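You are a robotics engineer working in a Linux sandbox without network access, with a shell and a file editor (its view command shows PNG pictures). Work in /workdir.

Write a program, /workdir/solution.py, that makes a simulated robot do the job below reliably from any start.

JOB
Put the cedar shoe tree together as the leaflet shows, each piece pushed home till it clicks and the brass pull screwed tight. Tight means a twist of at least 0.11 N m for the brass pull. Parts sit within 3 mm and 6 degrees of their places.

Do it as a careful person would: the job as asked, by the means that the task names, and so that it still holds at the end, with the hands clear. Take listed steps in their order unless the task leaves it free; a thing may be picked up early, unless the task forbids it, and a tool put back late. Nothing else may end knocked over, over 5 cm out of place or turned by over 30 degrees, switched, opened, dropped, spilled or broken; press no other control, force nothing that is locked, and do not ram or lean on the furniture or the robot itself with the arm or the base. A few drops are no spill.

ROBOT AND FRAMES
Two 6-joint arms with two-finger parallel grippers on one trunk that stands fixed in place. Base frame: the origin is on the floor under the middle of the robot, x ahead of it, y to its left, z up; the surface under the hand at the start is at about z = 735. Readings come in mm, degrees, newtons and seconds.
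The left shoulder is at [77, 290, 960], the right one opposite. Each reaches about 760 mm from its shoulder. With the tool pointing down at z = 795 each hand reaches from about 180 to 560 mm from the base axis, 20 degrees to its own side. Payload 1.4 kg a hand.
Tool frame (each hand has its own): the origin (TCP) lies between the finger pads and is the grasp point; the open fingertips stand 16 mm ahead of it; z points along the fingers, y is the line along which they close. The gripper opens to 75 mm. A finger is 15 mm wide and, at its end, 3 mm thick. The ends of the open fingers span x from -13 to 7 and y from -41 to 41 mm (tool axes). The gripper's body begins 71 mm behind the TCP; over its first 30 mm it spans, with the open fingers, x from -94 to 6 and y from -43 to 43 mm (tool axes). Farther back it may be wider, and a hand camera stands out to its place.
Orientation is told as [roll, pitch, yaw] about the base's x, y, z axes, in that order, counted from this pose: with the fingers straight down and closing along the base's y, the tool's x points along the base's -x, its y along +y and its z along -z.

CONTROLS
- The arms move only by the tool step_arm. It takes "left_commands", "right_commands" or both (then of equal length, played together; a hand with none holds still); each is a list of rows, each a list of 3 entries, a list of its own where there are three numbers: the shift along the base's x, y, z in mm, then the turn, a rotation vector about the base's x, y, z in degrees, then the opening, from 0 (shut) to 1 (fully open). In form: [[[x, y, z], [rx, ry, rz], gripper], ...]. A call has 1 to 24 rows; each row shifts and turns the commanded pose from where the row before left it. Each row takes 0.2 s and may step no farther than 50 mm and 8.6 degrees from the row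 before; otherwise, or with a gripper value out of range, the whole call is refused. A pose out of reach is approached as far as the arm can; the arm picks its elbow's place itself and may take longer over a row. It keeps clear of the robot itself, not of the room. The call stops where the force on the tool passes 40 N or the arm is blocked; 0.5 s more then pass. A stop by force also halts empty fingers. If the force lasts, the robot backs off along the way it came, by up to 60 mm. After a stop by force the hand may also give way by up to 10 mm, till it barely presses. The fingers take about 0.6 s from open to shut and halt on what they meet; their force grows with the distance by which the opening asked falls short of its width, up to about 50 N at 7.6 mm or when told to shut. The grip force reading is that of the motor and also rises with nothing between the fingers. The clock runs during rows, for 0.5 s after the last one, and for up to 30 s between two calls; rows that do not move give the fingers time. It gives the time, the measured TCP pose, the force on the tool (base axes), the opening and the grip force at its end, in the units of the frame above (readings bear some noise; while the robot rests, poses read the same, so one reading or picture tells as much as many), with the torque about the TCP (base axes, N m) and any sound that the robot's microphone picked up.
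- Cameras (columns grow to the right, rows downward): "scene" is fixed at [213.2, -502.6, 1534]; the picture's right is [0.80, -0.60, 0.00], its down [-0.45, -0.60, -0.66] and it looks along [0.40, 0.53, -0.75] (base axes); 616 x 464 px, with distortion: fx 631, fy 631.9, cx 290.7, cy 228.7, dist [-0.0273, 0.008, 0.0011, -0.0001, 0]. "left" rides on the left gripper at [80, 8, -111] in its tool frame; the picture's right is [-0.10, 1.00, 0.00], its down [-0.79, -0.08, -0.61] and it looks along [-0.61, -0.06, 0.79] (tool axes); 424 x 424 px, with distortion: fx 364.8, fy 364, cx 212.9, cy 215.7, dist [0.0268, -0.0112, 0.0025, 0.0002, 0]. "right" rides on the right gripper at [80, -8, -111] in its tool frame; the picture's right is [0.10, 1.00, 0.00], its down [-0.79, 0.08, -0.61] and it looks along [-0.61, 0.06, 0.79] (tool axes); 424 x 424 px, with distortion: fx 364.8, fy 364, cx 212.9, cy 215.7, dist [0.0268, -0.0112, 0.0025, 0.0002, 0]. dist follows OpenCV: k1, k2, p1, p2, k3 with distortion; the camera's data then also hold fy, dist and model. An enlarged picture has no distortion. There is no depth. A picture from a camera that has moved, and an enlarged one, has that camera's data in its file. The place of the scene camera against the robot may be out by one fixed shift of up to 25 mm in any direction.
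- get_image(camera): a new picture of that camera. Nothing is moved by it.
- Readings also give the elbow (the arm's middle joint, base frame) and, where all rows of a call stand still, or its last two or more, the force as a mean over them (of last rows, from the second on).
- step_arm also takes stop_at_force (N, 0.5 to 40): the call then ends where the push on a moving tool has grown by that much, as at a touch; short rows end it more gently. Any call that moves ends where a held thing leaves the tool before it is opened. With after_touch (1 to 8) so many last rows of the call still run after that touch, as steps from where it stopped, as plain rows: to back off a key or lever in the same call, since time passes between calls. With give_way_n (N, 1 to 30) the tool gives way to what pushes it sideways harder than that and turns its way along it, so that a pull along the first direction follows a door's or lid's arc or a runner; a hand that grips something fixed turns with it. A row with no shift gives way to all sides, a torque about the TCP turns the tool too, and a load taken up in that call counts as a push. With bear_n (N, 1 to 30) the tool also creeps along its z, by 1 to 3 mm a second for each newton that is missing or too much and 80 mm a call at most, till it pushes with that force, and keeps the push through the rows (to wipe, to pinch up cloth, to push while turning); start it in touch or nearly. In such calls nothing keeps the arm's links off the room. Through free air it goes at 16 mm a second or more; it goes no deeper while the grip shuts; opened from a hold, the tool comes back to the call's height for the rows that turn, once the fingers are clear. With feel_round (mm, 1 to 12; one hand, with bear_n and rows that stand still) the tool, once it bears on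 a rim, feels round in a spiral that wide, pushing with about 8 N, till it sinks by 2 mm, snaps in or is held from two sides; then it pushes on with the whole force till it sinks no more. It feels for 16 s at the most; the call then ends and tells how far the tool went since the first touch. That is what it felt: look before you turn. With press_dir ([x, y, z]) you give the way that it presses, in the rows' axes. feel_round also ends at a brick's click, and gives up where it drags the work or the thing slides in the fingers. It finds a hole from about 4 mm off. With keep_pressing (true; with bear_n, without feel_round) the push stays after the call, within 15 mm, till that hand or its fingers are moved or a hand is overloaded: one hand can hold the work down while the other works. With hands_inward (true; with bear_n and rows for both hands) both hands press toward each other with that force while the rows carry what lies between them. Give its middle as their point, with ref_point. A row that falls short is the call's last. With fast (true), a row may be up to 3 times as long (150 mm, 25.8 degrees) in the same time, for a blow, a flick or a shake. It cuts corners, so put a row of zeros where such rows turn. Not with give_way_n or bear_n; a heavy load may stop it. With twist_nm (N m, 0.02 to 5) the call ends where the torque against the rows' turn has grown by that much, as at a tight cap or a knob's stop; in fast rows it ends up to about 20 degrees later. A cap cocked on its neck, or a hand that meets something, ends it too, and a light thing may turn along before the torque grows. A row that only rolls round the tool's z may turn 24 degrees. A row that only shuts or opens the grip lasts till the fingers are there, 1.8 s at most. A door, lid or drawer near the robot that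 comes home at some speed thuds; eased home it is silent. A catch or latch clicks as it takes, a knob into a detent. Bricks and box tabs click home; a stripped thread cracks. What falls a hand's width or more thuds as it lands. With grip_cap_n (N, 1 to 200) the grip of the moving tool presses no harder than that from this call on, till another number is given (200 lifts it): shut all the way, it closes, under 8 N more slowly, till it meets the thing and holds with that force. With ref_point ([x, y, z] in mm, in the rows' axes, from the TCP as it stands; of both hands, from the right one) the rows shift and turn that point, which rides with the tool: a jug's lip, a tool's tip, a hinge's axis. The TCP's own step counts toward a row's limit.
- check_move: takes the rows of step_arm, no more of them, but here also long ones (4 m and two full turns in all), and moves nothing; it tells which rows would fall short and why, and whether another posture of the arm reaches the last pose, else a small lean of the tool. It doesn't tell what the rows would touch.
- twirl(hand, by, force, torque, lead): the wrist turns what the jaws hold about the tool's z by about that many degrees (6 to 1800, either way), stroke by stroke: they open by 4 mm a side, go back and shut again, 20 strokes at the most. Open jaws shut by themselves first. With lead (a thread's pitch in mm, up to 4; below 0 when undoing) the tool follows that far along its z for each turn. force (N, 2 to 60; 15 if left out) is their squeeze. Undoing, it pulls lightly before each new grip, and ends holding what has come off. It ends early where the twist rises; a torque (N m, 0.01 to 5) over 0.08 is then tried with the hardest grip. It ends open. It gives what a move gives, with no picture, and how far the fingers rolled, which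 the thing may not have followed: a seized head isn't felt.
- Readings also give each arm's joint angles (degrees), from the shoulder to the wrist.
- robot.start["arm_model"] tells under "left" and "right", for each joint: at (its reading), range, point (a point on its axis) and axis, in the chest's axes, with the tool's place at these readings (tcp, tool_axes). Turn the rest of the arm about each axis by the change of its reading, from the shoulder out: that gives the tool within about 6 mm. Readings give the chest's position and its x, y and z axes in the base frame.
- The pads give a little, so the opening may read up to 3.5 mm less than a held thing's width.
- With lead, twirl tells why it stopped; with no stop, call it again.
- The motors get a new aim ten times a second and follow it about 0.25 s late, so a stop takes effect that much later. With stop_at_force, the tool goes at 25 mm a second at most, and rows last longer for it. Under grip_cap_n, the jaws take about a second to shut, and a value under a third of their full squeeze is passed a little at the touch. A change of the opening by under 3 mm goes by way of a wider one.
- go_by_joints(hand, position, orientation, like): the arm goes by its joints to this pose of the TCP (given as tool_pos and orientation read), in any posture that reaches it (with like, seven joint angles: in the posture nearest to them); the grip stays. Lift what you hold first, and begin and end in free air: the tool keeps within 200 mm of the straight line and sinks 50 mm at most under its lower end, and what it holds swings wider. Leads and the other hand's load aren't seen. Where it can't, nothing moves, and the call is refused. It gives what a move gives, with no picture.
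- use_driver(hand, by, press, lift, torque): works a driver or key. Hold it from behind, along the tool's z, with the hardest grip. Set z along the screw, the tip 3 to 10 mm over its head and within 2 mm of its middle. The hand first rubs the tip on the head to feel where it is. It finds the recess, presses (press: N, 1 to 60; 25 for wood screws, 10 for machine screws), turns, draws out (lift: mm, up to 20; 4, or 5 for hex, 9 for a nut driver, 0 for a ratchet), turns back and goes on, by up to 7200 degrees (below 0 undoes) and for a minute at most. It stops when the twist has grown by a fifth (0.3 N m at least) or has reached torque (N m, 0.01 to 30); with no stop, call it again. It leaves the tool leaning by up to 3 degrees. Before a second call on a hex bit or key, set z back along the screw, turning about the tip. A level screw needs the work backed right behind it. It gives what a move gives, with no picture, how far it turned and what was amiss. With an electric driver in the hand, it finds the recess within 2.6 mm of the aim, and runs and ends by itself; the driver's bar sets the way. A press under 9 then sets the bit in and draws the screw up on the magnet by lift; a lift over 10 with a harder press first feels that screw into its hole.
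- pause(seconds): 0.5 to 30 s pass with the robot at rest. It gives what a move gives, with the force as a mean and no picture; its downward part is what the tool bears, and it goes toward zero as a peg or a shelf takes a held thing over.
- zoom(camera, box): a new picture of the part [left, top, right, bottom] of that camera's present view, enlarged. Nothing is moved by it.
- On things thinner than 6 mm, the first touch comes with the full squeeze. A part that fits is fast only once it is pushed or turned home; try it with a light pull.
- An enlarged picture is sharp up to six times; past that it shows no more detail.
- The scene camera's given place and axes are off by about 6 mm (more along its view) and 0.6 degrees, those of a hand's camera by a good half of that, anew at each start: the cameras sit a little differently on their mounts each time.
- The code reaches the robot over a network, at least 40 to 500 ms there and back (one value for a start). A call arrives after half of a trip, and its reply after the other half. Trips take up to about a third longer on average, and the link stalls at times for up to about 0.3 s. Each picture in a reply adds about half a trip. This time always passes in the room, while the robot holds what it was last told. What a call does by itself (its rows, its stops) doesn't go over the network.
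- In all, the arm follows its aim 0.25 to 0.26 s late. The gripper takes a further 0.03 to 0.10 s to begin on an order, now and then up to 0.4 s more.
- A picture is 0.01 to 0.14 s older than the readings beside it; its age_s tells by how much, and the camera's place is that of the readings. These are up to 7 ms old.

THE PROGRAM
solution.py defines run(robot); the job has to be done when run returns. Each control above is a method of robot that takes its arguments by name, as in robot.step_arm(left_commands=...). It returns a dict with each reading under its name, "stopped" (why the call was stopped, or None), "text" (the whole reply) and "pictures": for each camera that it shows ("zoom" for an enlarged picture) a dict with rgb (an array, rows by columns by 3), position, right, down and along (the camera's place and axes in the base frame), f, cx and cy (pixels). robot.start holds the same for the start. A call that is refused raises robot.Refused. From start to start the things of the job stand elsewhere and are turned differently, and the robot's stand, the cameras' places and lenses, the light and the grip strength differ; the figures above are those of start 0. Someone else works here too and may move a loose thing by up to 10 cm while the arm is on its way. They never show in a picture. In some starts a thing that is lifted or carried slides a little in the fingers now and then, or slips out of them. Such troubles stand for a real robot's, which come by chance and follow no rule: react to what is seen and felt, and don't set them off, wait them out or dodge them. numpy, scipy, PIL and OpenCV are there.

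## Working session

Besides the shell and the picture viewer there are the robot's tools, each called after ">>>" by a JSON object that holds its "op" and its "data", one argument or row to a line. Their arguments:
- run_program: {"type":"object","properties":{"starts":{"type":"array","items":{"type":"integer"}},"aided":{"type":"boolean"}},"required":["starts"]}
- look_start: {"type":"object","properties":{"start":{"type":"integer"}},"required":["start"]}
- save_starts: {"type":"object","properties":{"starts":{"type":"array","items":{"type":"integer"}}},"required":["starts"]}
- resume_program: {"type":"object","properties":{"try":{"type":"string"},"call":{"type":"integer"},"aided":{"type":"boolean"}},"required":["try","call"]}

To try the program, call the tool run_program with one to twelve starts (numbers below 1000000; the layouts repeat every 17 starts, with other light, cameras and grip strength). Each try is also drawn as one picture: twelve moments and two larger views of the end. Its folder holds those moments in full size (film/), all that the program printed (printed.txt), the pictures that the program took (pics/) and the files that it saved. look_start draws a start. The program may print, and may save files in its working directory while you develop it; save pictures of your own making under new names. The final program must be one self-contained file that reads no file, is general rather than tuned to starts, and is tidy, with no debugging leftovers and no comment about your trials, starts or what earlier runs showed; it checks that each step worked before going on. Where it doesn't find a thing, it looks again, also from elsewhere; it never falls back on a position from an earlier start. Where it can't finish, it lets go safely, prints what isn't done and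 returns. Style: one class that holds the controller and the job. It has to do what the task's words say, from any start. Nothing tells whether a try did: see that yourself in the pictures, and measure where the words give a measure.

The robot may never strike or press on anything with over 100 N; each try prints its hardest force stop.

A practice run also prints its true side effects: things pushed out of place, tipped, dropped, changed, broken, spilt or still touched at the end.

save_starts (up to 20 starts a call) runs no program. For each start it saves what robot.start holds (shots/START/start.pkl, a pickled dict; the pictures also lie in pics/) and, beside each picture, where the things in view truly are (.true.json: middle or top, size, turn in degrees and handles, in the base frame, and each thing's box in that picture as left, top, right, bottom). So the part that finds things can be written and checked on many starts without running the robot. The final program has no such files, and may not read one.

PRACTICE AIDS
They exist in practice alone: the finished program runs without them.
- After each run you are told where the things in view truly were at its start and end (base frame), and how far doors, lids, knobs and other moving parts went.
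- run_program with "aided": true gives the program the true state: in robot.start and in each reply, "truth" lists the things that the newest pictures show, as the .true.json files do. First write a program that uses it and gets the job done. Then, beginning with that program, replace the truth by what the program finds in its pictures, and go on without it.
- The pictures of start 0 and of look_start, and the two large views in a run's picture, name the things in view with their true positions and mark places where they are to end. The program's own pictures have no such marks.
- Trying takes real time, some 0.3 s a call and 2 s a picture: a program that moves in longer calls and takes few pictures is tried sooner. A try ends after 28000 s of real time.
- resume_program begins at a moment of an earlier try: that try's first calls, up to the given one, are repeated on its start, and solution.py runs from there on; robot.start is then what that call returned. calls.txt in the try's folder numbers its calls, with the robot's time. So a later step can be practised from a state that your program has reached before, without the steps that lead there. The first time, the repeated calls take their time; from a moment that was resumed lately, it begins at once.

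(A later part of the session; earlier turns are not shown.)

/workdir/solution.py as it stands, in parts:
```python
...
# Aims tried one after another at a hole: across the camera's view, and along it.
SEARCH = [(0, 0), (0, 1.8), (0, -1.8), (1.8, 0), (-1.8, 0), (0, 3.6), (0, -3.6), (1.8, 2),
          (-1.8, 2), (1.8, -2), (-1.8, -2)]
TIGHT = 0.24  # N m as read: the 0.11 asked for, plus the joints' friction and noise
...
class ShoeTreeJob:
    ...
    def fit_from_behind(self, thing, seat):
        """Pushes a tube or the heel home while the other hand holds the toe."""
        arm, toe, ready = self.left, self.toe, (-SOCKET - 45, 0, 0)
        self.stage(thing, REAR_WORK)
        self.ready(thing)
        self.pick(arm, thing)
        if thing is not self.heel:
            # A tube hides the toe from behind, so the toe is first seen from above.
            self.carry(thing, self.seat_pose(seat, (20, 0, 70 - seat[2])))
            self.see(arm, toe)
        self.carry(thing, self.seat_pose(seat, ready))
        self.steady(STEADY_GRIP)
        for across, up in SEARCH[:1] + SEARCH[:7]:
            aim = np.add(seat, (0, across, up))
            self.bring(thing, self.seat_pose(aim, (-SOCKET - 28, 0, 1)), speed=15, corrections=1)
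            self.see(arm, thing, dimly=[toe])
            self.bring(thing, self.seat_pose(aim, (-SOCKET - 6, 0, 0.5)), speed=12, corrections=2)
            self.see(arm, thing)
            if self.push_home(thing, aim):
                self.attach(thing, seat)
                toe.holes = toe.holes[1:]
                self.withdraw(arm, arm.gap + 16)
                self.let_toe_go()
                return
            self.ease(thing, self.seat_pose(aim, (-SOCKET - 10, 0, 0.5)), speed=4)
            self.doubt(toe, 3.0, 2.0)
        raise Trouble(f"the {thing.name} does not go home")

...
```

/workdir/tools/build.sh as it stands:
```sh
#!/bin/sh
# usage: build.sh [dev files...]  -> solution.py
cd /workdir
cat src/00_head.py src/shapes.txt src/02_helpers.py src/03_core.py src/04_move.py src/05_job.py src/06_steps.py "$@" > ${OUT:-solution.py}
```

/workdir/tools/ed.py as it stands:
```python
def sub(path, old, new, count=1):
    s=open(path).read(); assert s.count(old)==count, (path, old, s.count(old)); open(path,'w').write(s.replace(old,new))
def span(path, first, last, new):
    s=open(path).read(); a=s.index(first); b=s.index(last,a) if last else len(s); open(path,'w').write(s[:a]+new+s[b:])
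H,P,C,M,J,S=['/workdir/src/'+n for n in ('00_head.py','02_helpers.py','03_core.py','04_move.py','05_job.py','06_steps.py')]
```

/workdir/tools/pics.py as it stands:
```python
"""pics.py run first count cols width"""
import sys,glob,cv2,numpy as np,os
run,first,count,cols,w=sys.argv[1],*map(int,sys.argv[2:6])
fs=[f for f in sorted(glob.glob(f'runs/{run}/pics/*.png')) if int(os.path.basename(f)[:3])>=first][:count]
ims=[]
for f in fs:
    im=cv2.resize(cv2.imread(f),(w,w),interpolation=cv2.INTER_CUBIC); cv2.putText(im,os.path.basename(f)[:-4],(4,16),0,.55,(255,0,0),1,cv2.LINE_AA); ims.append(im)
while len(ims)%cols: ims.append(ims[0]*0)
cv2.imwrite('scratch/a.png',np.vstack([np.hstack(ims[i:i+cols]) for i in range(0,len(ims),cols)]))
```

View /workdir/scratch/a.png

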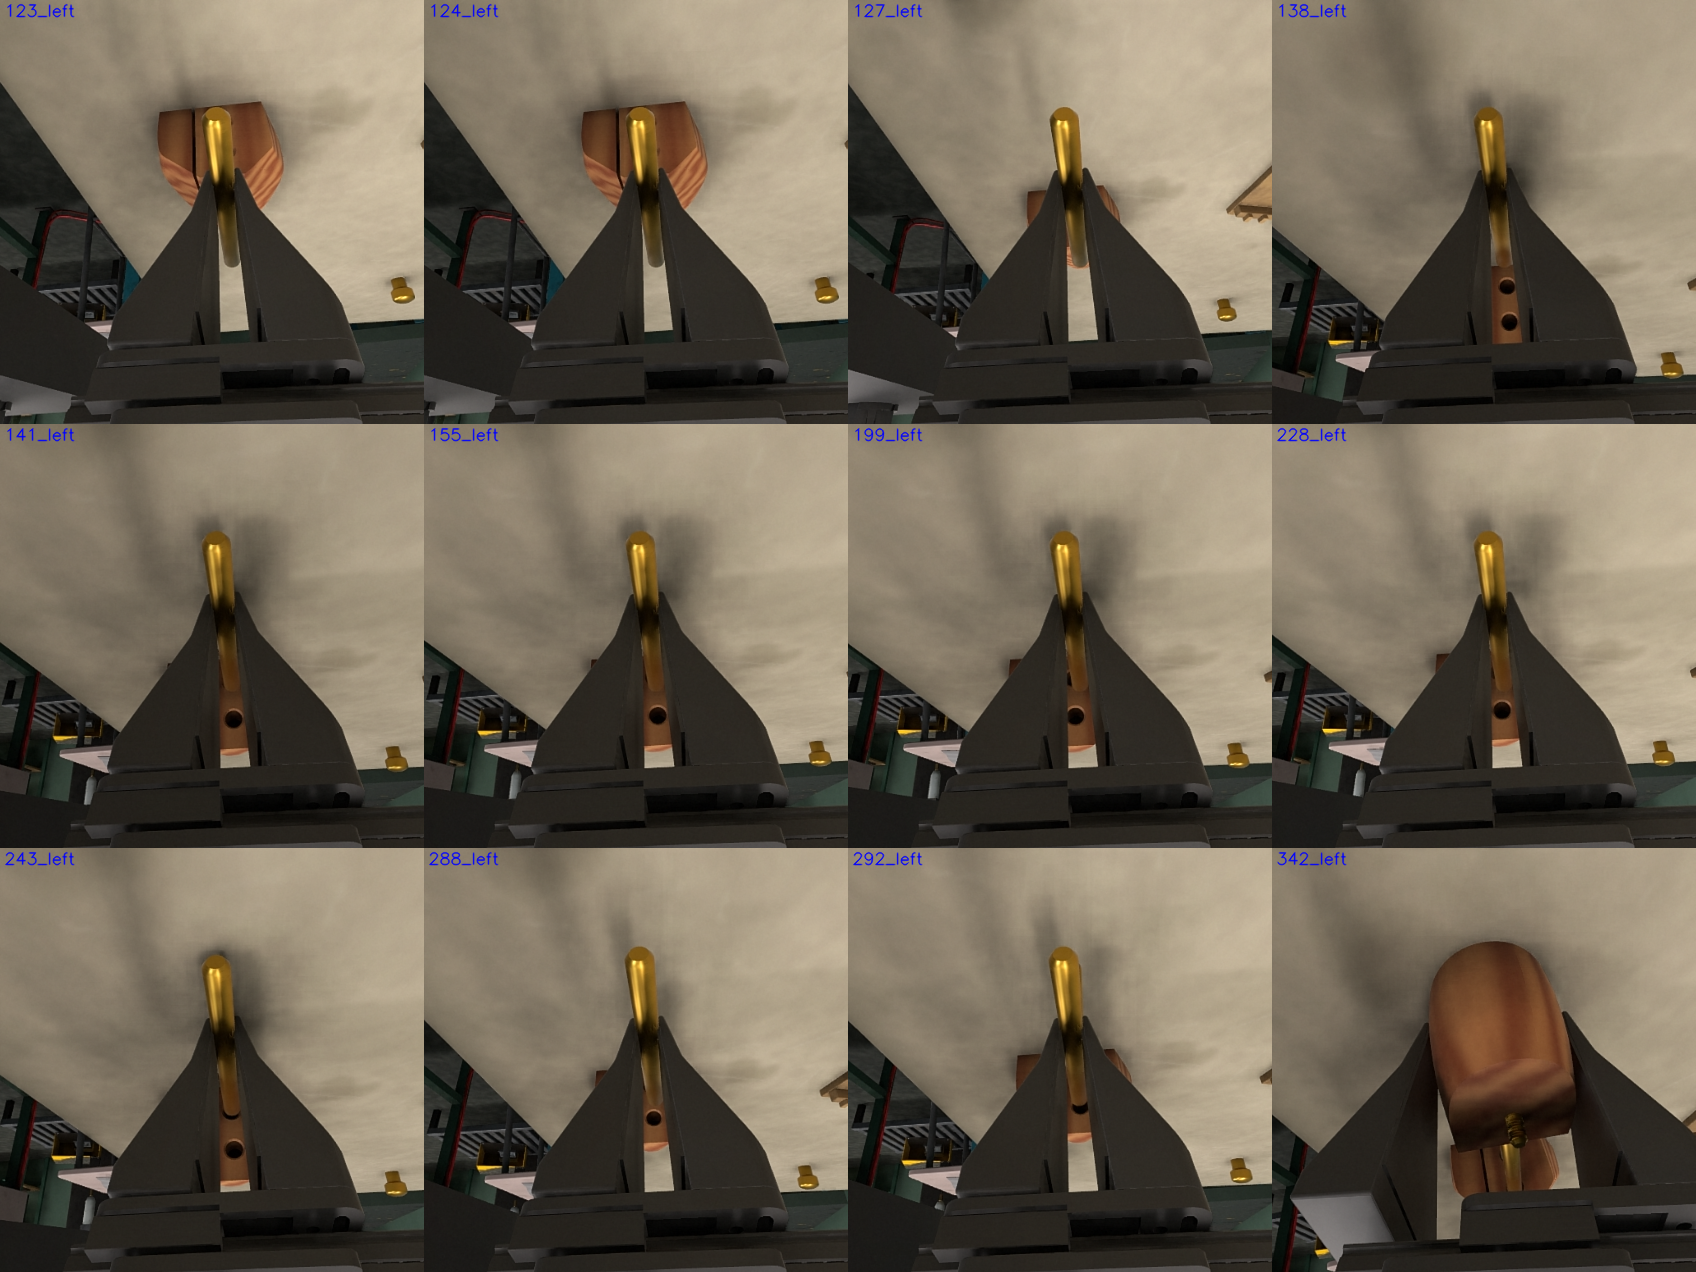

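```bash
cd /workdir && python - <<'EOF'
import sys
sys.path.insert(0,'tools')
from ed import *
sub(H, '''SEARCH = [(0, 0), (0, 1.8), (0, -1.8), (1.8, 0), (-1.8, 0), (0, 3.6), (0, -3.6), (1.8, 2),
          (-1.8, 2), (1.8, -2), (-1.8, -2)]''', '''SEARCH = [(0, 0), (0, 1.8), (0, -1.8), (1.8, 0), (-1.8, 0), (0, 3.6), (0, -3.6), (0, 5.4),
          (0, -5.4), (1.8, 2), (-1.8, 2), (1.8, -2), (-1.8, -2)]''')
sub(S, 'SEARCH[:1] + SEARCH[:7]', 'SEARCH[:1] + SEARCH[:9]')
EOF
OMP_NUM_THREADS=1 timeout 500 python scratch/t13.py > scratch/o4.txt 2>&1; diff <(sed 's/ [0-9.]*$//' scratch/o3.txt) <(sed 's/ [0-9.]*$//' scratch/o4.txt) | head; tools/build.sh; awk 'length>100' solution.py | wc -l; python -m pyflakes solution.py; cp solution.py scratch/sol_061.py
```

```text
0
python3.13: No module named pyflakes
```

>>> {"op": "run_program", "data": {
  "starts": [142,150,151,152,153,154,155,156,157,158,159,160]
}}

```text
start 142: the program ran to its end; ended at 755 s after 354 calls; force stops 0; side effects: none; picture: runs/061_start142/film.png
truly, at the start (base frame, mm): cedar toe block middle [499.0, -49.0, 761.0], turned -168.0 degrees; cedar side wing middle [484.0, -184.0, 759.0], turned -12.0 degrees; brass tube middle [361.0, 142.0, 753.0], turned 142.0 degrees; brass tube middle [392.0, 117.0, 753.0], turned 142.0 degrees; cedar heel block middle [517.0, 211.0, 760.0], turned 32.0 degrees; brass pull middle [580.0, 14.0, 749.0], turned 82.0 degrees; pivot pin middle [380.0, 328.0, 759.0], turned -180.0 degrees; tube rest middle [377.0, 129.0, 744.0], turned -128.0 degrees; last pin middle [380.0, 380.0, 773.0], turned 180.0 degrees; pin block middle [380.0, 380.0, 749.0], turned -90.0 degrees; knurled nut middle [455.0, 375.0, 744.0], turned -180.0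 degrees; tie bar middle [517.0, 375.0, 740.0], turned -88.0 degrees; height ring middle [455.0, 435.0, 741.0], turned -180.0 degrees
truly, at the end (base frame, mm): cedar toe block middle [317.0, -203.0, 761.0], turned -179.0 degrees; cedar side wing middle [277.0, -189.0, 759.0], turned 178.0 degrees; brass tube middle [324.0, -108.0, 771.0], turned 169.0 degrees; brass tube middle [324.0, -108.0, 749.0], turned 169.0 degrees; cedar heel block middle [332.0, -44.0, 760.0], turned -15.0 degrees; brass pull middle [332.0, -51.0, 800.0], turned 161.0 degrees; last pin middle [380.0, 380.0, 773.0], turned 180.0 degrees; pivot pin middle [380.0, 432.0, 759.0], turned -180.0 degrees; pivot pin middle [380.0, 328.0, 759.0], turned -180.0 degrees; pin block middle [380.0, 380.0, 749.0], turned -90.0 degrees; knurled nut middle [455.0, 375.0, 744.0], turned -180.0 degrees; height ring middle [455.0, 435.0, 741.0], turned -180.0 degrees; tie bar middle [517.0, 375.0, 740.0], turned -88.0 degrees; tube rest middle [376.0, 130.0, 744.0], turned -128.0 degrees
The shoe tree is put together.

start 150: the program ran to its end; ended at 680 s after 387 calls; force stops 0; side effects: none; picture: runs/061_start150/film.png
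truly, at the start (base frame, mm): cedar toe block middle [549.0, -99.0, 761.0], turned -168.0 degrees; cedar side wing middle [440.0, -141.0, 759.0], turned -48.0 degrees; brass tube middle [399.0, 17.0, 753.0], turned -158.0 degrees; brass tube middle [436.0, 32.0, 753.0], turned -158.0 degrees; cedar heel block middle [531.0, 190.0, 760.0], turned 25.0 degrees; brass pull middle [514.0, 4.0, 749.0], turned -18.0 degrees; pivot pin middle [430.0, 278.0, 759.0], turned 180.0 degrees; last pin middle [430.0, 330.0, 773.0], turned 180.0 degrees; pin block middle [430.0, 330.0, 749.0], turned -90.0 degrees; tube rest middle [418.0, 24.0, 744.0], turned -68.0 degrees; pivot pin middle [430.0, 382.0, 759.0], turned 180.0 degrees; knurled nut middle [505.0, 325.0, 744.0], turned 180.0 degrees; height ring middle [505.0, 385.0, 741.0], turned 180.0 degrees; tie bar middle [567.0, 325.0, 740.0], turned -88.0 degrees
truly, at the end (base frame, mm): cedar toe block middle [316.0, -130.0, 761.0], turned -2.0 degrees; cedar side wing middle [274.0, -125.0, 759.0], turned -2.0 degrees; brass tube middle [300.0, -36.0, 771.0], turned -177.0 degrees; brass tube middle [300.0, -36.0, 749.0], turned -178.0 degrees; cedar heel block middle [294.0, 29.0, 760.0], turned -175.0 degrees; brass pull middle [294.0, 21.0, 800.0], turned 60.0 degrees; pivot pin middle [430.0, 382.0, 759.0], turned 180.0 degrees; last pin middle [430.0, 330.0, 773.0], turned 180.0 degrees; pin block middle [430.0, 330.0, 749.0], turned -90.0 degrees; pivot pin middle [430.0, 278.0, 759.0], turned 180.0 degrees; height ring middle [505.0, 385.0, 741.0], turned 180.0 degrees; knurled nut middle [505.0, 325.0, 744.0], turned 180.0 degrees; tie bar middle [567.0, 325.0, 740.0], turned -88.0 degrees; clamp arm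 middle [498.0, 696.0, 748.0], turned -93.0 degrees; tube rest middle [417.0, 24.0, 744.0], turned -69.0 degrees
The shoe tree is put together.

start 151: the program ran to its end; ended at 698 s after 346 calls; force stops 0; side effects: none; picture: runs/061_start151/film.png
truly, at the start (base frame, mm): cedar toe block middle [549.0, -149.0, 761.0], turned -168.0 degrees; cedar side wing middle [462.0, -71.0, 759.0], turned -41.0 degrees; brass tube middle [336.0, -28.0, 753.0], turned -175.0 degrees; brass tube middle [376.0, -25.0, 753.0], turned -175.0 degrees; cedar heel block middle [575.0, 136.0, 760.0], turned -16.0 degrees; brass pull middle [581.0, -57.0, 749.0], turned -134.0 degrees; tube rest middle [356.0, -26.0, 744.0], turned -85.0 degrees; pivot pin middle [430.0, 228.0, 759.0], turned 180.0 degrees; last pin middle [430.0, 280.0, 773.0], turned 180.0 degrees; pin block middle [430.0, 280.0, 749.0], turned -90.0 degrees; knurled nut middle [505.0, 275.0, 744.0], turned 180.0 degrees; height ring middle [505.0, 335.0, 741.0], turned 180.0 degrees; tie bar middle [567.0, 275.0, 740.0], turned -88.0 degrees
truly, at the end (base frame, mm): cedar toe block middle [327.0, 122.0, 761.0], turned -13.0 degrees; cedar side wing middle [285.0, 126.0, 760.0], turned -6.0 degrees; brass tube middle [309.0, 215.0, 749.0], turned -176.0 degrees; brass tube middle [309.0, 215.0, 771.0], turned -176.0 degrees; cedar heel block middle [301.0, 280.0, 760.0], turned -170.0 degrees; brass pull middle [651.0, -15.0, 746.0], turned -77.0 degrees; pin block middle [430.0, 280.0, 749.0], turned -90.0 degrees; clamp arm middle [498.0, 646.0, 748.0], turned -93.0 degrees; tube rest middle [355.0, -26.0, 744.0], turned -85.0 degrees
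Trouble with the brass pull: the brass pull does not lie as it did.
Trouble with the brass pull: the brass pull cannot be stood up within reach.
Trouble with the brass pull: the brass pull is out of reach.
Trouble with the brass pull: the brass pull cannot be stood up within reach.
Trouble with the brass pull: the brass pull cannot be stood up within reach.
Trouble with the brass pull: the brass pull is not to be found.
Trouble with the brass pull: the brass pull cannot be stood up within reach.
Trouble with the brass pull: the brass pull is not to be found.
Not fitted: brass pull.

start 152: the program ran to its end; ended at 764 s after 362 calls; force stops 0; side effects: none; picture: runs/061_start152/film.png
truly, at the start (base frame, mm): cedar toe block middle [549.0, -149.0, 761.0], turned -168.0 degrees; cedar side wing middle [448.0, -260.0, 759.0], turned -27.0 degrees; brass tube middle [375.0, -38.0, 753.0], turned -164.0 degrees; brass tube middle [413.0, -26.0, 753.0], turned -164.0 degrees; cedar heel block middle [494.0, 70.0, 760.0], turned 15.0 degrees; brass pull middle [666.0, -281.0, 749.0], turned 138.0 degrees; pivot pin middle [430.0, 228.0, 759.0], turned 180.0 degrees; tube rest middle [394.0, -32.0, 744.0], turned -74.0 degrees; last pin middle [430.0, 280.0, 773.0], turned 180.0 degrees; pin block middle [430.0, 280.0, 749.0], turned -90.0 degrees; pivot pin middle [430.0, 332.0, 759.0], turned 180.0 degrees; knurled nut middle [505.0, 275.0, 744.0], turned 180.0 degrees; height ring middle [505.0, 335.0, 741.0], turned 180.0 degrees; tie bar middle [567.0, 275.0, 740.0], turned -88.0 degrees
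truly, at the end (base frame, mm): cedar toe block middle [359.0, 126.0, 761.0], turned -165.0 degrees; cedar side wing middle [317.0, 132.0, 759.0], turned 121.0 degrees; brass tube middle [346.0, 221.0, 771.0], turned -179.0 degrees; brass tube middle [346.0, 221.0, 749.0], turned -179.0 degrees; cedar heel block middle [341.0, 286.0, 760.0], turned -3.0 degrees; brass pull middle [342.0, 278.0, 800.0], turned -139.0 degrees; pivot pin middle [430.0, 332.0, 759.0], turned 180.0 degrees; last pin middle [430.0, 280.0, 773.0], turned 180.0 degrees; pin block middle [430.0, 280.0, 749.0], turned -90.0 degrees; pivot pin middle [430.0, 228.0, 759.0], turned 180.0 degrees; height ring middle [505.0, 335.0, 741.0], turned 180.0 degrees; knurled nut middle [505.0, 275.0, 744.0], turned 180.0 degrees; tie bar middle [567.0, 275.0, 740.0], turned -88.0 degrees
The shoe tree is put together.

start 153: the program ran to its end; ended at 497 s after 262 calls; force stops 0; side effects: none; picture: runs/061_start153/film.png
truly, at the start (base frame, mm): cedar toe block middle [549.0, -99.0, 761.0], turned -168.0 degrees; cedar side wing middle [471.0, -115.0, 759.0], turned -71.0 degrees; brass tube middle [393.0, 44.0, 753.0], turned 148.0 degrees; brass tube middle [427.0, 23.0, 753.0], turned 148.0 degrees; cedar heel block middle [561.0, 118.0, 760.0], turned -3.0 degrees; brass pull middle [377.0, -89.0, 749.0], turned -12.0 degrees; tube rest middle [410.0, 33.0, 744.0], turned -122.0 degrees; pivot pin middle [430.0, 278.0, 759.0], turned 180.0 degrees; last pin middle [430.0, 330.0, 773.0], turned 180.0 degrees; pin block middle [430.0, 330.0, 749.0], turned -90.0 degrees; shoe tree leaflet middle [751.0, -101.0, 868.0], turned -86.0 degrees; knurled nut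 middle [505.0, 325.0, 744.0], turned 180.0 degrees
truly, at the end (base frame, mm): cedar toe block middle [201.0, -64.0, 741.0], turned 65.0 degrees; cedar side wing middle [229.0, -134.0, 759.0], turned 20.0 degrees; brass tube middle [393.0, 44.0, 753.0], turned 148.0 degrees; brass tube middle [427.0, 23.0, 753.0], turned 148.0 degrees; cedar heel block middle [561.0, 118.0, 760.0], turned -3.0 degrees; brass pull middle [377.0, -89.0, 749.0], turned -12.0 degrees; pivot pin middle [430.0, 382.0, 759.0], turned 180.0 degrees; last pin middle [430.0, 330.0, 773.0], turned 180.0 degrees; pin block middle [430.0, 330.0, 749.0], turned -90.0 degrees; pivot pin middle [430.0, 278.0, 759.0], turned 180.0 degrees; height ring middle [505.0, 385.0, 741.0], turned 180.0 degrees; knurled nut middle [505.0, 325.0, 744.0], turned 180.0 degrees; tie bar middle [567.0, 325.0, 740.0], turned -88.0 degrees; clamp arm middle [498.0, 696.0, 748.0], turned -93.0 degrees; tube rest middle [410.0, 33.0, 744.0], turned -122.0 degrees
Trouble with the side wing: the toe block has slid in the fingers.
Trouble with the side wing: the toe block is not where it should be.
Trouble with the side wing: the toe block has slipped out of the fingers.
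Trouble with the side wing: the toe block has slid in the fingers.
Trouble with the side wing: the toe block is not to be found.
Trouble with the side wing: the toe block is not to be found.
Trouble with the side wing: the toe block is not to be found.
Trouble with the side wing: the toe block is not to be found.
Not fitted: side wing, first tube, second tube, heel block, brass pull.

start 154: the program ran to its end; ended at 693 s after 360 calls; force stops 0; side effects: none; picture: runs/061_start154/film.png
truly, at the start (base frame, mm): cedar toe block middle [549.0, -149.0, 761.0], turned -168.0 degrees; cedar side wing middle [458.0, -49.0, 759.0], turned -23.0 degrees; brass tube middle [347.0, -9.0, 753.0], turned 175.0 degrees; brass tube middle [387.0, -12.0, 753.0], turned 175.0 degrees; cedar heel block middle [467.0, 130.0, 760.0], turned -11.0 degrees; brass pull middle [566.0, -312.0, 749.0], turned -77.0 degrees; pivot pin middle [430.0, 228.0, 759.0], turned 180.0 degrees; tube rest middle [367.0, -11.0, 744.0], turned -95.0 degrees; last pin middle [430.0, 280.0, 773.0], turned 180.0 degrees; pin block middle [430.0, 280.0, 749.0], turned -90.0 degrees; pivot pin middle [430.0, 332.0, 759.0], turned 180.0 degrees; knurled nut middle [505.0, 275.0, 744.0], turned 180.0 degrees; height ring middle [505.0, 335.0, 741.0], turned 180.0 degrees; tie bar middle [567.0, 275.0, 740.0], turned -88.0 degrees
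truly, at the end (base frame, mm): cedar toe block middle [329.0, 125.0, 761.0], turned -174.0 degrees; cedar side wing middle [288.0, 133.0, 759.0], turned -156.0 degrees; brass tube middle [320.0, 220.0, 771.0], turned 179.0 degrees; brass tube middle [320.0, 220.0, 749.0], turned 179.0 degrees; cedar heel block middle [318.0, 285.0, 760.0], turned -5.0 degrees; brass pull middle [319.0, 277.0, 800.0], turned -27.0 degrees; pivot pin middle [430.0, 332.0, 759.0], turned 180.0 degrees; last pin middle [430.0, 280.0, 773.0], turned 180.0 degrees; pin block middle [430.0, 280.0, 749.0], turned -90.0 degrees; pivot pin middle [430.0, 228.0, 759.0], turned 180.0 degrees; height ring middle [505.0, 335.0, 741.0], turned 180.0 degrees; knurled nut middle [505.0, 275.0, 744.0], turned 180.0 degrees; tie bar middle [567.0, 275.0, 740.0], turned -88.0 degrees; clamp arm middle [498.0, 646.0, 748.0], turned -93.0 degrees; tube rest middle [367.0, -11.0, 744.0], turned -95.0 degrees
The shoe tree is put together.

start 155: the program ran to its end; ended at 851 s after 428 calls; force stops 0; side effects: none; picture: runs/061_start155/film.png
truly, at the start (base frame, mm): cedar toe block middle [549.0, -249.0, 761.0], turned -168.0 degrees; cedar side wing middle [442.0, -255.0, 759.0], turned -78.0 degrees; brass tube middle [459.0, -73.0, 753.0], turned -170.0 degrees; brass tube middle [498.0, -65.0, 753.0], turned -170.0 degrees; cedar heel block middle [518.0, 44.0, 760.0], turned 18.0 degrees; brass pull middle [443.0, -459.0, 749.0], turned -68.0 degrees; pivot pin middle [430.0, 128.0, 759.0], turned 180.0 degrees; last pin middle [430.0, 180.0, 773.0], turned 180.0 degrees; pin block middle [430.0, 180.0, 749.0], turned -90.0 degrees; pivot pin middle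 [430.0, 232.0, 759.0], turned 180.0 degrees; tube rest middle [479.0, -69.0, 744.0], turned -80.0 degrees; knurled nut middle [505.0, 175.0, 744.0], turned 180.0 degrees; height ring middle [505.0, 235.0, 741.0], turned 180.0 degrees; tie bar middle [567.0, 175.0, 740.0], turned -88.0 degrees; shoe tree leaflet middle [690.0, -186.0, 868.0], turned -91.0 degrees
truly, at the end (base frame, mm): cedar toe block middle [354.0, -141.0, 761.0], turned -172.0 degrees; cedar side wing middle [313.0, -132.0, 759.0], turned -178.0 degrees; brass tube middle [347.0, -46.0, 749.0], turned 177.0 degrees; brass tube middle [347.0, -46.0, 771.0], turned 177.0 degrees; cedar heel block middle [347.0, 19.0, 760.0], turned -7.0 degrees; brass pull middle [347.0, 11.0, 800.0], turned 9.0 degrees; last pin middle [430.0, 180.0, 773.0], turned 180.0 degrees; pin block middle [430.0, 180.0, 749.0], turned -90.0 degrees; height ring middle [505.0, 235.0, 741.0], turned 180.0 degrees; pivot pin middle [430.0, 128.0, 759.0], turned 180.0 degrees; knurled nut middle [505.0, 175.0, 744.0], turned 180.0 degrees; tie bar middle [567.0, 175.0, 740.0], turned -88.0 degrees; tube rest middle [476.0, -69.0, 744.0], turned -80.0 degrees
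Trouble with the side wing: the toe block has slid in the fingers.
The shoe tree is put together.

start 156: the program ran to its end; ended at 1090 s after 556 calls; force stops 0; side effects: none; picture: runs/061_start156/film.png
truly, at the start (base frame, mm): cedar toe block middle [549.0, -49.0, 761.0], turned -168.0 degrees; cedar side wing middle [513.0, -188.0, 759.0], turned -40.0 degrees; brass tube middle [379.0, 108.0, 753.0], turned -154.0 degrees; brass tube middle [415.0, 125.0, 753.0], turned -154.0 degrees; cedar heel block middle [521.0, 112.0, 760.0], turned 4.0 degrees; brass pull middle [392.0, -120.0, 749.0], turned 135.0 degrees; pivot pin middle [430.0, 328.0, 759.0], turned 180.0 degrees; tube rest middle [398.0, 117.0, 744.0], turned -64.0 degrees; last pin middle [430.0, 380.0, 773.0], turned 180.0 degrees; pin block middle [430.0, 380.0, 749.0], turned -90.0 degrees; knurled nut middle [505.0, 375.0, 744.0], turned 180.0 degrees; tie bar middle [567.0, 375.0, 740.0], turned -88.0 degrees; height ring middle [505.0, 435.0, 741.0], turned 180.0 degrees; shoe tree leaflet middle [711.0, -20.0, 868.0], turned -89.0 degrees
truly, at the end (base frame, mm): cedar toe block middle [321.0, -158.0, 761.0], turned -15.0 degrees; cedar side wing middle [281.0, -144.0, 759.0], turned -37.0 degrees; brass tube middle [327.0, -64.0, 771.0], turned 159.0 degrees; brass tube middle [327.0, -64.0, 749.0], turned 170.0 degrees; cedar heel block middle [335.0, 1.0, 760.0], turned 171.0 degrees; brass pull middle [334.0, -6.0, 800.0], turned 176.0 degrees; pivot pin middle [430.0, 328.0, 759.0], turned 180.0 degrees; pin block middle [430.0, 380.0, 749.0], turned -90.0 degrees; tube rest middle [397.0, 116.0, 744.0], turned -65.0 degrees
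Trouble with the brass pull: the left hand fell 11 mm short of its goal.
Trouble with the brass pull: the brass pull does not go onto its stud.
The shoe tree is put together.

start 157: the program ran to its end; ended at 736 s after 397 calls; force stops 0; side effects: none; picture: runs/061_start157/film.png
truly, at the start (base frame, mm): cedar toe block middle [549.0, -99.0, 761.0], turned -168.0 degrees; cedar side wing middle [452.0, -161.0, 759.0], turned -59.0 degrees; brass tube middle [525.0, 75.0, 753.0], turned 173.0 degrees; brass tube middle [565.0, 70.0, 753.0], turned 173.0 degrees; cedar heel block middle [444.0, 153.0, 760.0], turned -12.0 degrees; brass pull middle [631.0, -109.0, 749.0], turned 40.0 degrees; pivot pin middle [430.0, 278.0, 759.0], turned 180.0 degrees; last pin middle [430.0, 330.0, 773.0], turned 180.0 degrees; pin block middle [430.0, 330.0, 749.0], turned -90.0 degrees; tube rest middle [545.0, 72.0, 744.0], turned -97.0 degrees; knurled nut middle [505.0, 325.0, 744.0], turned 180.0 degrees; height ring middle [505.0, 385.0, 741.0], turned 180.0 degrees; tie bar middle [567.0, 325.0, 740.0], turned -88.0 degrees
truly, at the end (base frame, mm): cedar toe block middle [350.0, -142.0, 761.0], turned -174.0 degrees; cedar side wing middle [309.0, -133.0, 759.0], turned -161.0 degrees; brass tube middle [344.0, -47.0, 749.0], turned 177.0 degrees; brass tube middle [344.0, -47.0, 771.0], turned -2.0 degrees; cedar heel block middle [344.0, 19.0, 760.0], turned -8.0 degrees; brass pull middle [345.0, 11.0, 800.0], turned 115.0 degrees; pin block middle [430.0, 330.0, 749.0], turned -90.0 degrees; tie bar middle [567.0, 325.0, 740.0], turned -88.0 degrees
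The shoe tree is put together.

start 158: the program ran to its end; ended at 773 s after 391 calls; force stops 0; side effects: none; picture: runs/061_start158/film.png
truly, at the start (base frame, mm): cedar toe block middle [549.0, -149.0, 761.0], turned -168.0 degrees; cedar side wing middle [474.0, -129.0, 759.0], turned -44.0 degrees; brass tube middle [373.0, -9.0, 753.0], turned -147.0 degrees; brass tube middle [407.0, 13.0, 753.0], turned -147.0 degrees; cedar heel block middle [516.0, 119.0, 760.0], turned 22.0 degrees; brass pull middle [450.0, -330.0, 749.0], turned -148.0 degrees; tube rest middle [391.0, 3.0, 744.0], turned -57.0 degrees; pivot pin middle [430.0, 228.0, 759.0], turned 180.0 degrees; last pin middle [430.0, 280.0, 773.0], turned 180.0 degrees; pin block middle [430.0, 280.0, 749.0], turned -90.0 degrees; knurled nut middle [505.0, 275.0, 744.0], turned 180.0 degrees; height ring middle [505.0, 335.0, 741.0], turned 180.0 degrees; tie bar middle [567.0, 275.0, 740.0], turned -88.0 degrees
truly, at the end (base frame, mm): cedar toe block middle [320.0, 122.0, 761.0], turned -4.0 degrees; cedar side wing middle [279.0, 129.0, 759.0], turned 20.0 degrees; brass tube middle [310.0, 217.0, 749.0], turned 180.0 degrees; brass tube middle [310.0, 217.0, 771.0], turned 180.0 degrees; cedar heel block middle [306.0, 282.0, 760.0], turned -179.0 degrees; brass pull middle [307.0, 274.0, 800.0], turned 2.0 degrees; pivot pin middle [430.0, 332.0, 759.0], turned 180.0 degrees; last pin middle [430.0, 280.0, 773.0], turned 180.0 degrees; pin block middle [430.0, 280.0, 749.0], turned -90.0 degrees; height ring middle [505.0, 335.0, 741.0], turned 180.0 degrees; knurled nut middle [505.0, 275.0, 744.0], turned 180.0 degrees; tie bar middle [567.0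, 275.0, 740.0], turned -88.0 degrees; clamp arm middle [498.0, 646.0, 748.0], turned -93.0 degrees
Trouble with the brass pull: the brass pull has slipped out of the fingers.
The shoe tree is put together.

start 159: the program ran to its end; ended at 751 s after 365 calls; force stops 0; side effects: none; picture: runs/061_start159/film.png
truly, at the start (base frame, mm): cedar toe block middle [499.0, -49.0, 761.0], turned -168.0 degrees; cedar side wing middle [484.0, -184.0, 759.0], turned -12.0 degrees; brass tube middle [361.0, 142.0, 753.0], turned 142.0 degrees; brass tube middle [392.0, 117.0, 753.0], turned 142.0 degrees; cedar heel block middle [517.0, 211.0, 760.0], turned 32.0 degrees; brass pull middle [580.0, 14.0, 749.0], turned 82.0 degrees; tube rest middle [377.0, 129.0, 744.0], turned -128.0 degrees; pivot pin middle [380.0, 328.0, 759.0], turned 180.0 degrees; last pin middle [380.0, 380.0, 773.0], turned 180.0 degrees; pin block middle [380.0, 380.0, 749.0], turned -90.0 degrees; knurled nut middle [455.0, 375.0, 744.0], turned 180.0 degrees; pivot pin middle [380.0, 432.0, 759.0], turned 180.0 degrees; tie bar middle [517.0, 375.0, 740.0], turned -88.0 degrees; height ring middle [455.0, 435.0, 741.0], turned 180.0 degrees
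truly, at the end (base frame, mm): cedar toe block middle [318.0, -205.0, 761.0], turned -20.0 degrees; cedar side wing middle [278.0, -191.0, 759.0], turned 58.0 degrees; brass tube middle [324.0, -110.0, 771.0], turned 170.0 degrees; brass tube middle [324.0, -110.0, 749.0], turned 170.0 degrees; cedar heel block middle [419.0, -42.0, 767.0], turned 127.0 degrees; brass pull middle [580.0, 14.0, 749.0], turned 82.0 degrees; last pin middle [380.0, 380.0, 773.0], turned 180.0 degrees; pivot pin middle [380.0, 328.0, 759.0], turned 180.0 degrees; pivot pin middle [380.0, 432.0, 759.0], turned 180.0 degrees; pin block middle [380.0, 380.0, 749.0], turned -90.0 degrees; knurled nut middle [455.0, 375.0, 744.0], turned 180.0 degrees; height ring middle [455.0, 435.0, 741.0], turned 180.0 degrees; tie bar middle [517.0, 375.0, 740.0], turned -88.0 degrees; clamp arm middle [448.0, 746.0, 748.0], turned -93.0 degrees
Trouble with the side wing: the side wing has slipped out of the fingers.
Trouble with the heel block: the heel block is not where it should be.
Trouble with the heel block: the heel block is out of reach.
Trouble with the heel block: the heel block is not where it should be.
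Trouble with the heel block: the heel block does not lie as it did.
Trouble with the heel block: the heel block could not be kept in sight.
Trouble with the heel block: the heel block does not lie as it did.
Trouble with the heel block: the heel block could not be kept in sight.
Trouble with the heel block: the heel block could not be kept in sight.
Not fitted: heel block, brass pull.

start 160: the program ran to its end; ended at 718 s after 362 calls; force stops 0; side effects: none; picture: runs/061_start160/film.png
truly, at the start (base frame, mm): cedar toe block middle [599.0, -149.0, 761.0], turned -168.0 degrees; cedar side wing middle [504.0, -201.0, 759.0], turned -12.0 degrees; brass tube middle [398.0, -2.0, 753.0], turned 174.0 degrees; brass tube middle [437.0, -6.0, 753.0], turned 174.0 degrees; cedar heel block middle [488.0, 148.0, 760.0], turned -15.0 degrees; brass pull middle [532.0, -291.0, 749.0], turned -12.0 degrees; tube rest middle [418.0, -4.0, 744.0], turned -96.0 degrees; last pin middle [480.0, 280.0, 773.0], turned 180.0 degrees; pin block middle [480.0, 280.0, 749.0], turned -90.0 degrees; height ring middle [555.0, 335.0, 741.0], turned 180.0 degrees; tie bar middle [617.0, 275.0, 740.0], turned -88.0 degrees
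truly, at the end (base frame, mm): cedar toe block middle [334.0, -135.0, 761.0], turned -10.0 degrees; cedar side wing middle [294.0, -124.0, 759.0], turned -9.0 degrees; brass tube middle [333.0, -40.0, 771.0], turned 174.0 degrees; brass tube middle [333.0, -40.0, 749.0], turned -5.0 degrees; cedar heel block middle [336.0, 25.0, 760.0], turned 176.0 degrees; brass pull middle [335.0, 17.0, 800.0], turned 64.0 degrees; last pin middle [480.0, 280.0, 773.0], turned 180.0 degrees; pin block middle [480.0, 280.0, 749.0], turned -90.0 degrees; pivot pin middle [480.0, 228.0, 759.0], turned 180.0 degrees; height ring middle [555.0, 335.0, 741.0], turned 180.0 degrees; knurled nut middle [555.0, 275.0, 744.0], turned 180.0 degrees; tie bar middle [617.0, 275.0, 740.0], turned -88.0 degrees; tube rest middle [415.0, -5.0, 744.0], turned -96.0 degrees
The shoe tree is put together.
```

```bash
cd /workdir; for s in 151 153 159 156; do r=runs/061_start$s; echo $r; ls $r/pics/*.png | xargs -n1 basename | sed 's/.png//; s/_left/l/; s/_right/r/' | tr '\n' ' '; echo; done; python tools/pics.py 061_start153 4 30 6 300
```

```text
runs/061_start151
000l 000r 000_scene 004r 007l 012r 015r 020r 024r 026r 033r 035r 038r 046r 049r 054r 059r 070r 075r 078r 081r 084r 086r 104r 108l 110l 117l 120l 121l 123l 125r 128r 136l 139l 160l 162l 168l 170l 171l 173l 176r 178r 184l 188l 209l 211l 215l 219l 221r 223r 232l 234l 254r 256r 258r 260r 262l 266r 268r 270r 273r 275r 278l 281r 283r 285r 287r 290r 296r 298r 301l 304r 306r 308r 311r 313r 316l 319r 321r 323r 325l 327r 331l 334r 336l 338l 340l 343r 347r 349r 351l 354r 356r 358r 362r 364r 366l 369r 371r 373r 375l 377r 381l 384r 386l 388l 390l 393r 
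runs/061_start153
000l 000r 000_scene 004r 007l 011r 014r 021r 034r 037r 041r 044r 052r 055r 057r 063r 066r 068r 075r 078r 081r 083r 092r 093r 097r 100r 102r 109r 118r 120r 122l 126r 128r 131r 133l 135r 139l 143r 145r 151r 163r 165r 167l 171r 173r 175r 177l 180r 183l 186r 189l 191l 193l 196r 200r 202r 204l 208r 210r 212r 214l 216r 220l 223r 225l 227l 229l 233r 236r 238r 241l 244r 246r 248r 250l 253r 256l 259r 261l 263l 265l 269r 272r 274r 276l 280r 282r 284r 286l 288r 292l 295r 297l 299l 301l 304r 
runs/061_start159
000l 000r 000_scene 004r 006l 010r 013r 018r 021r 023r 029r 032r 034r 039r 048r 051r 053r 065r 068r 070r 077r 080r 082r 084r 093r 098r 100r 103r 106r 108r 124r 128l 130l 134l 138l 139l 141l 143r 146r 152l 157l 177l 179l 185l 189l 190l 192l 195r 197r 203l 206l 227l 230l 236l 238l 239l 242l 243l 254l 256l 258l 262l 264l 270l 272l 274l 280l 281l 284l 288r 290r 293l 296r 299r 302l 305r 307r 311l 314r 316r 319l 323r 325r 328l 331r 334r 337l 340r 342r 346l 349r 351r 354l 357r 360r 363l 366r 368r 371l 375r 377r 380l 383r 385r 388r 390r 392r 394r 396r 398r 400r 403r 405r 407r 409r 411r 413r 
runs/061_start156
000l 000r 000_scene 002r 005l 009r 012r 020r 023r 025r 032r 034r 037r 044r 047r 050r 054r 066r 071r 073r 076r 080r 082r 084r 099r 103l 105l 112l 116l 117l 119l 122r 124r 133l 135l 156l 158l 165l 167l 169l 171l 173r 175r 184l 187l 207l 209l 216l 218l 220r 222r 231l 234l 255r 257r 264r 266r 268r 273r 278l 280l 295l 297l 304l 307l 309r 311r 319l 322l 328l 332l 337l 341l 347l 350l 356l 360l 366l 369l 375l 379l 383l 387l 393l 397l 402l 405l 411l 415l 421l 425l 428l 433l 436l 443l 447l 451l 458l 462l 468l 475l 477l 479r 481r 487l 490l 493l 498l 501l 506l 514l 522l 529l 537l 544l 552l 559l 566l 574l 582l 590l 597l 610l 
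```

View /workdir/scratch/a.png

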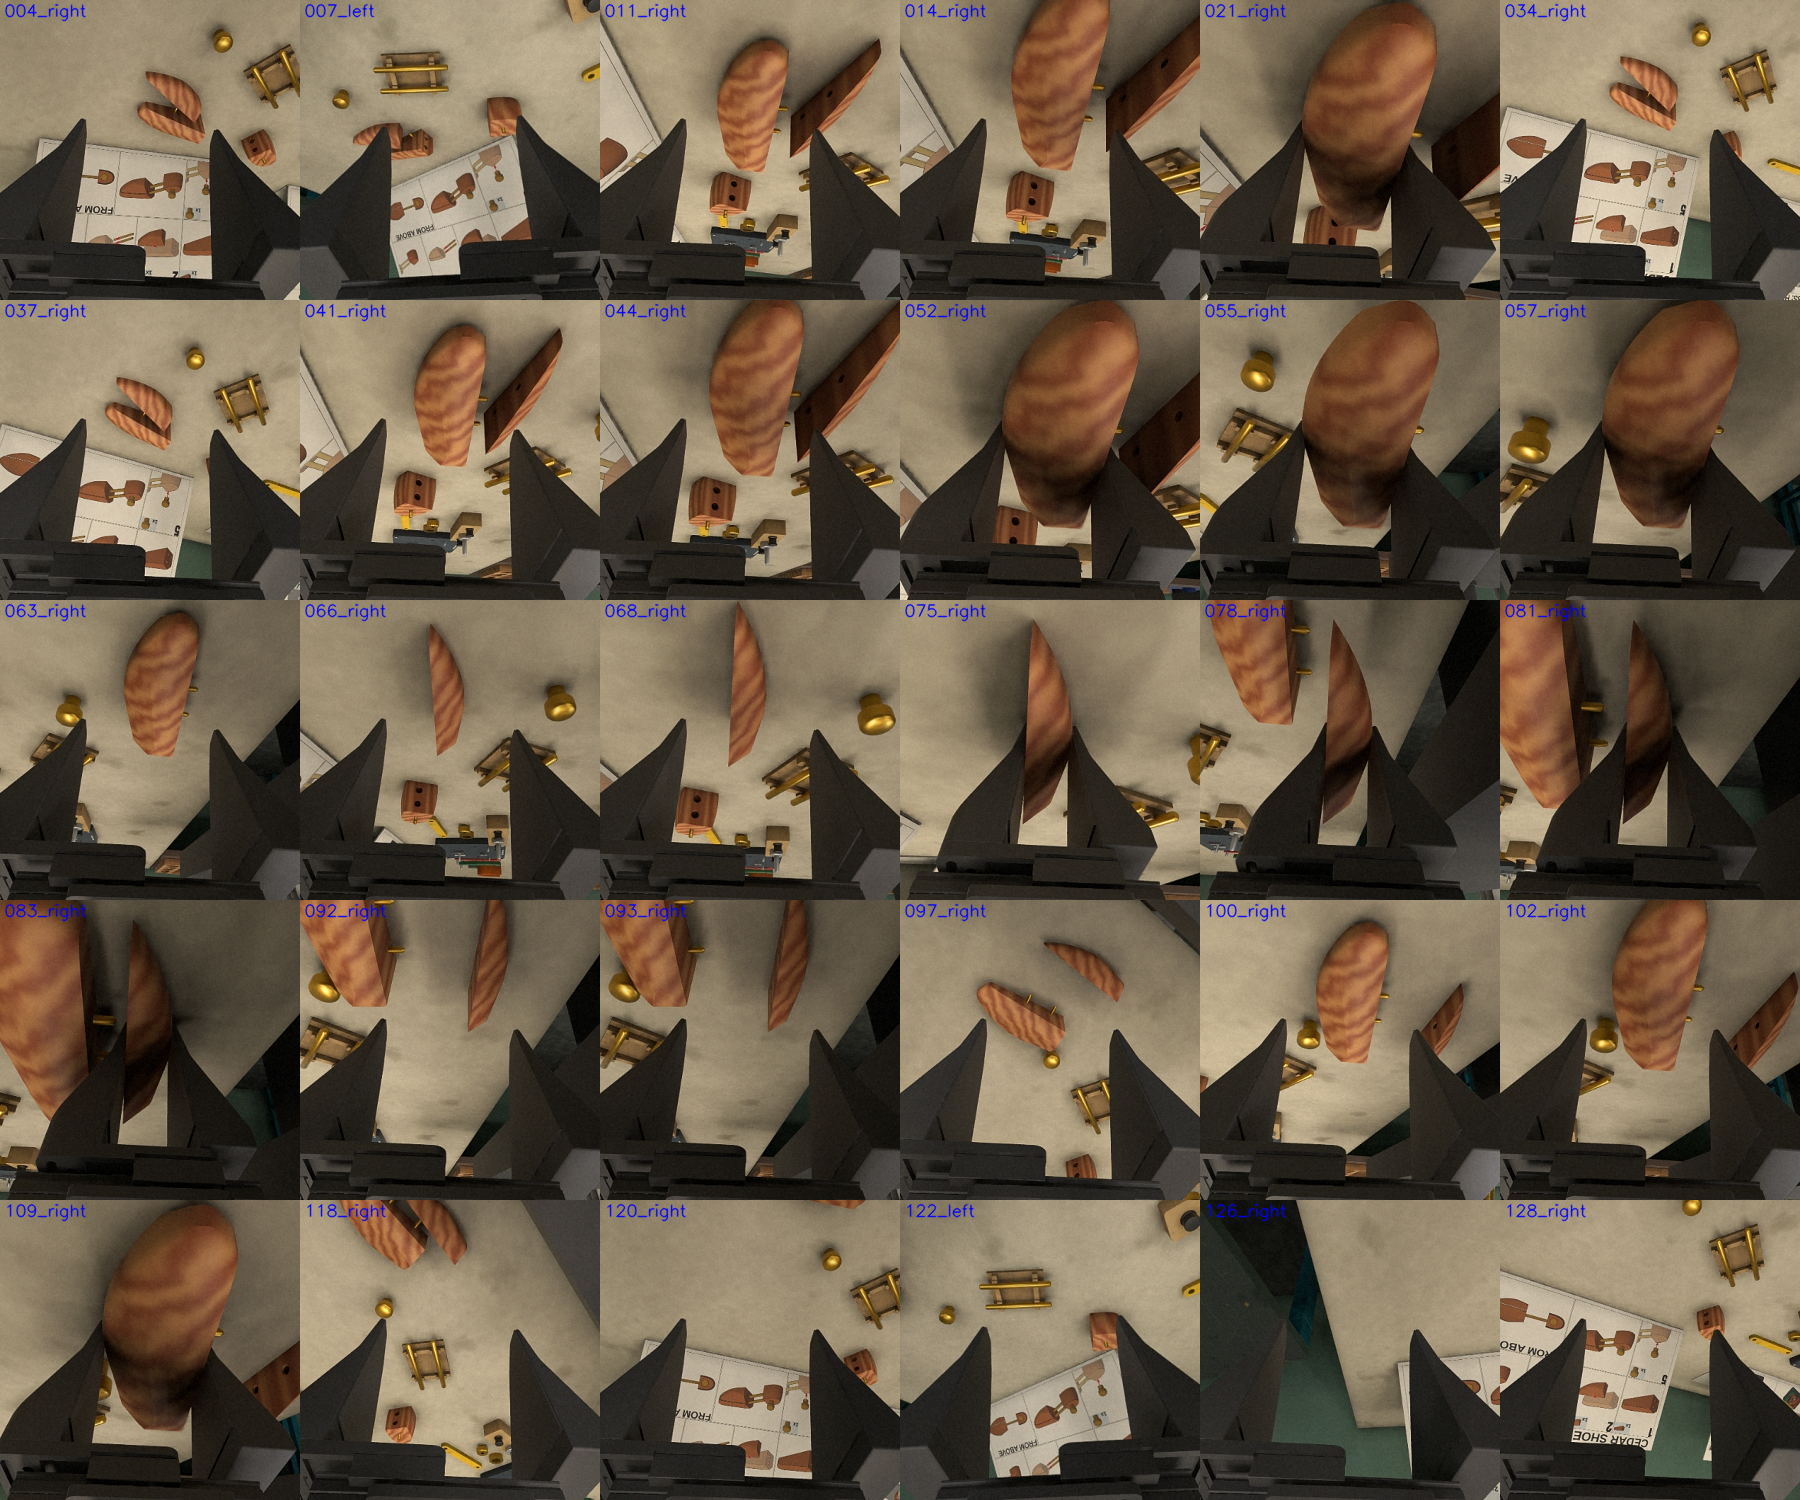

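View /workdir/runs/061_start153/film.png

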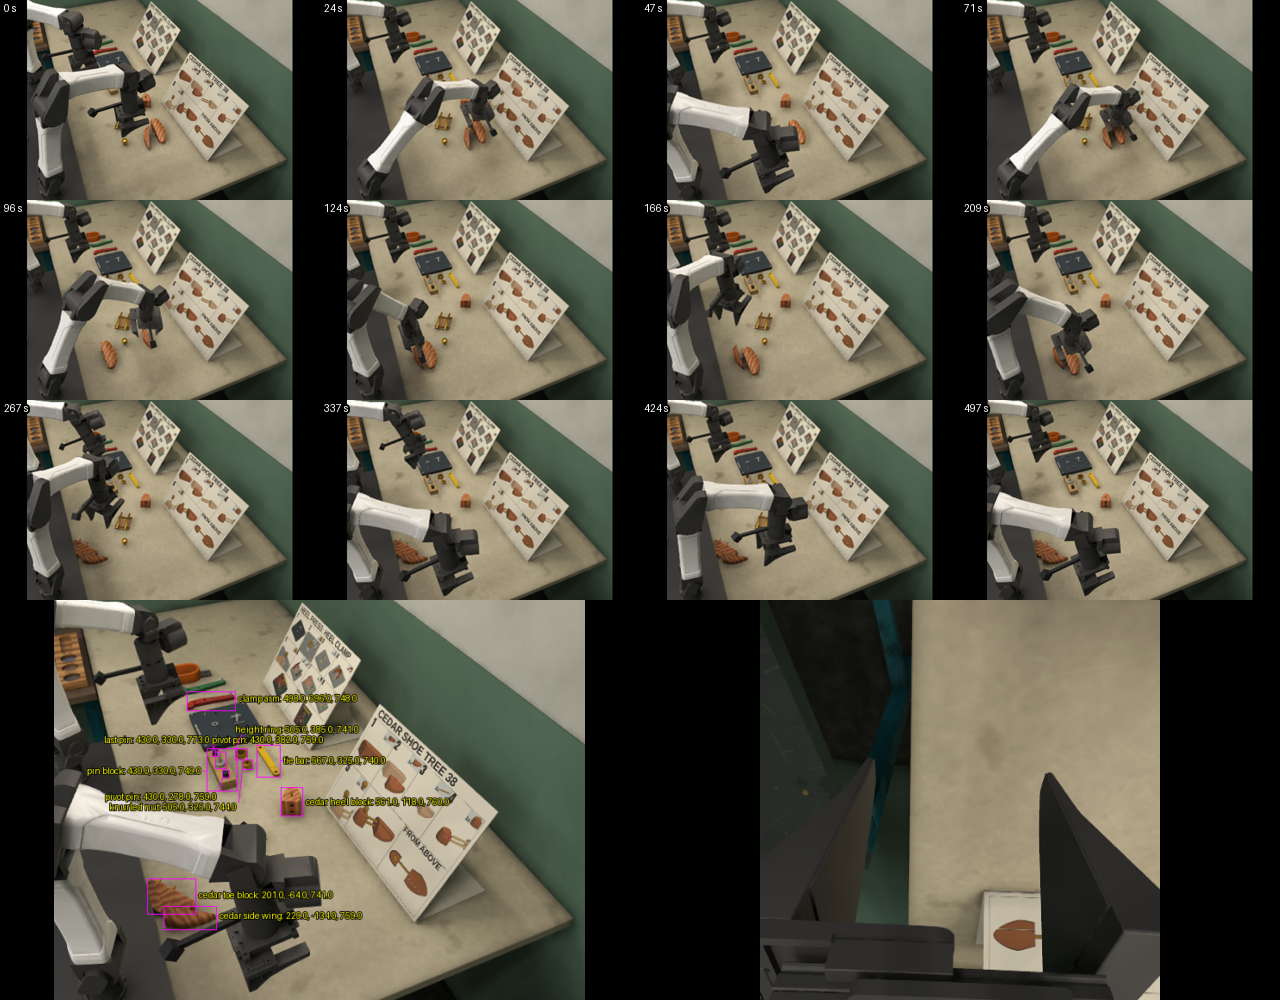

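```bash
cd /workdir && python tools/pics.py 061_start153 131 12 6 300; cp scratch/a.png scratch/b.png; sed -n '88,140p' runs/061_start153/calls.txt | tr '\n' ';' | sed 's/ s step_arm//g; s/ s get_image/*/g'; python - <<'EOF'
import cv2,numpy as np
ims=[cv2.imread(f'runs/061_start153/film/{n}') for n in sorted(__import__('os').listdir('runs/061_start153/film'))[5:9]]
print(ims[0].shape)
c=[cv2.resize(i[240:440,60:285],(450,400),interpolation=cv2.INTER_CUBIC) for i in ims]
b=cv2.imread('scratch/b.png'); cv2.imwrite('scratch/b.png',np.vstack([b,np.hstack(c)]))
EOF
python tools/pics.py 061_start159 236 30 6 300
```

```text
88 154.0;89 156.0;90 157.8;91 162.3;92 165.7;93 165.8*;94 169.1;95 169.2*;96 173.2;97 173.3*;98 176.9;99 179.5;100 179.6*;101 183.1;102 183.1*;103 186.4;104 186.5*;105 190.2;106 190.2*;107 194.0;108 194.1*;109 198.0;110 200.6;111 200.7*;112 204.4;113 208.7;114 208.8*;115 211.1;116 211.2*;117 212.7;118 214.7;119 215.9;120 217.1;121 218.5;122 218.5*;123 222.5;124 223.3;125 224.5;126 226.5;127 227.3;128 228.5;129 230.3;130 234.9;131 238.4;132 238.4*;133 242.7;134 242.8*;135 246.8;136 246.9*;137 250.6;138 253.2;139 253.3*;140 256.7;(400, 640, 3)
```

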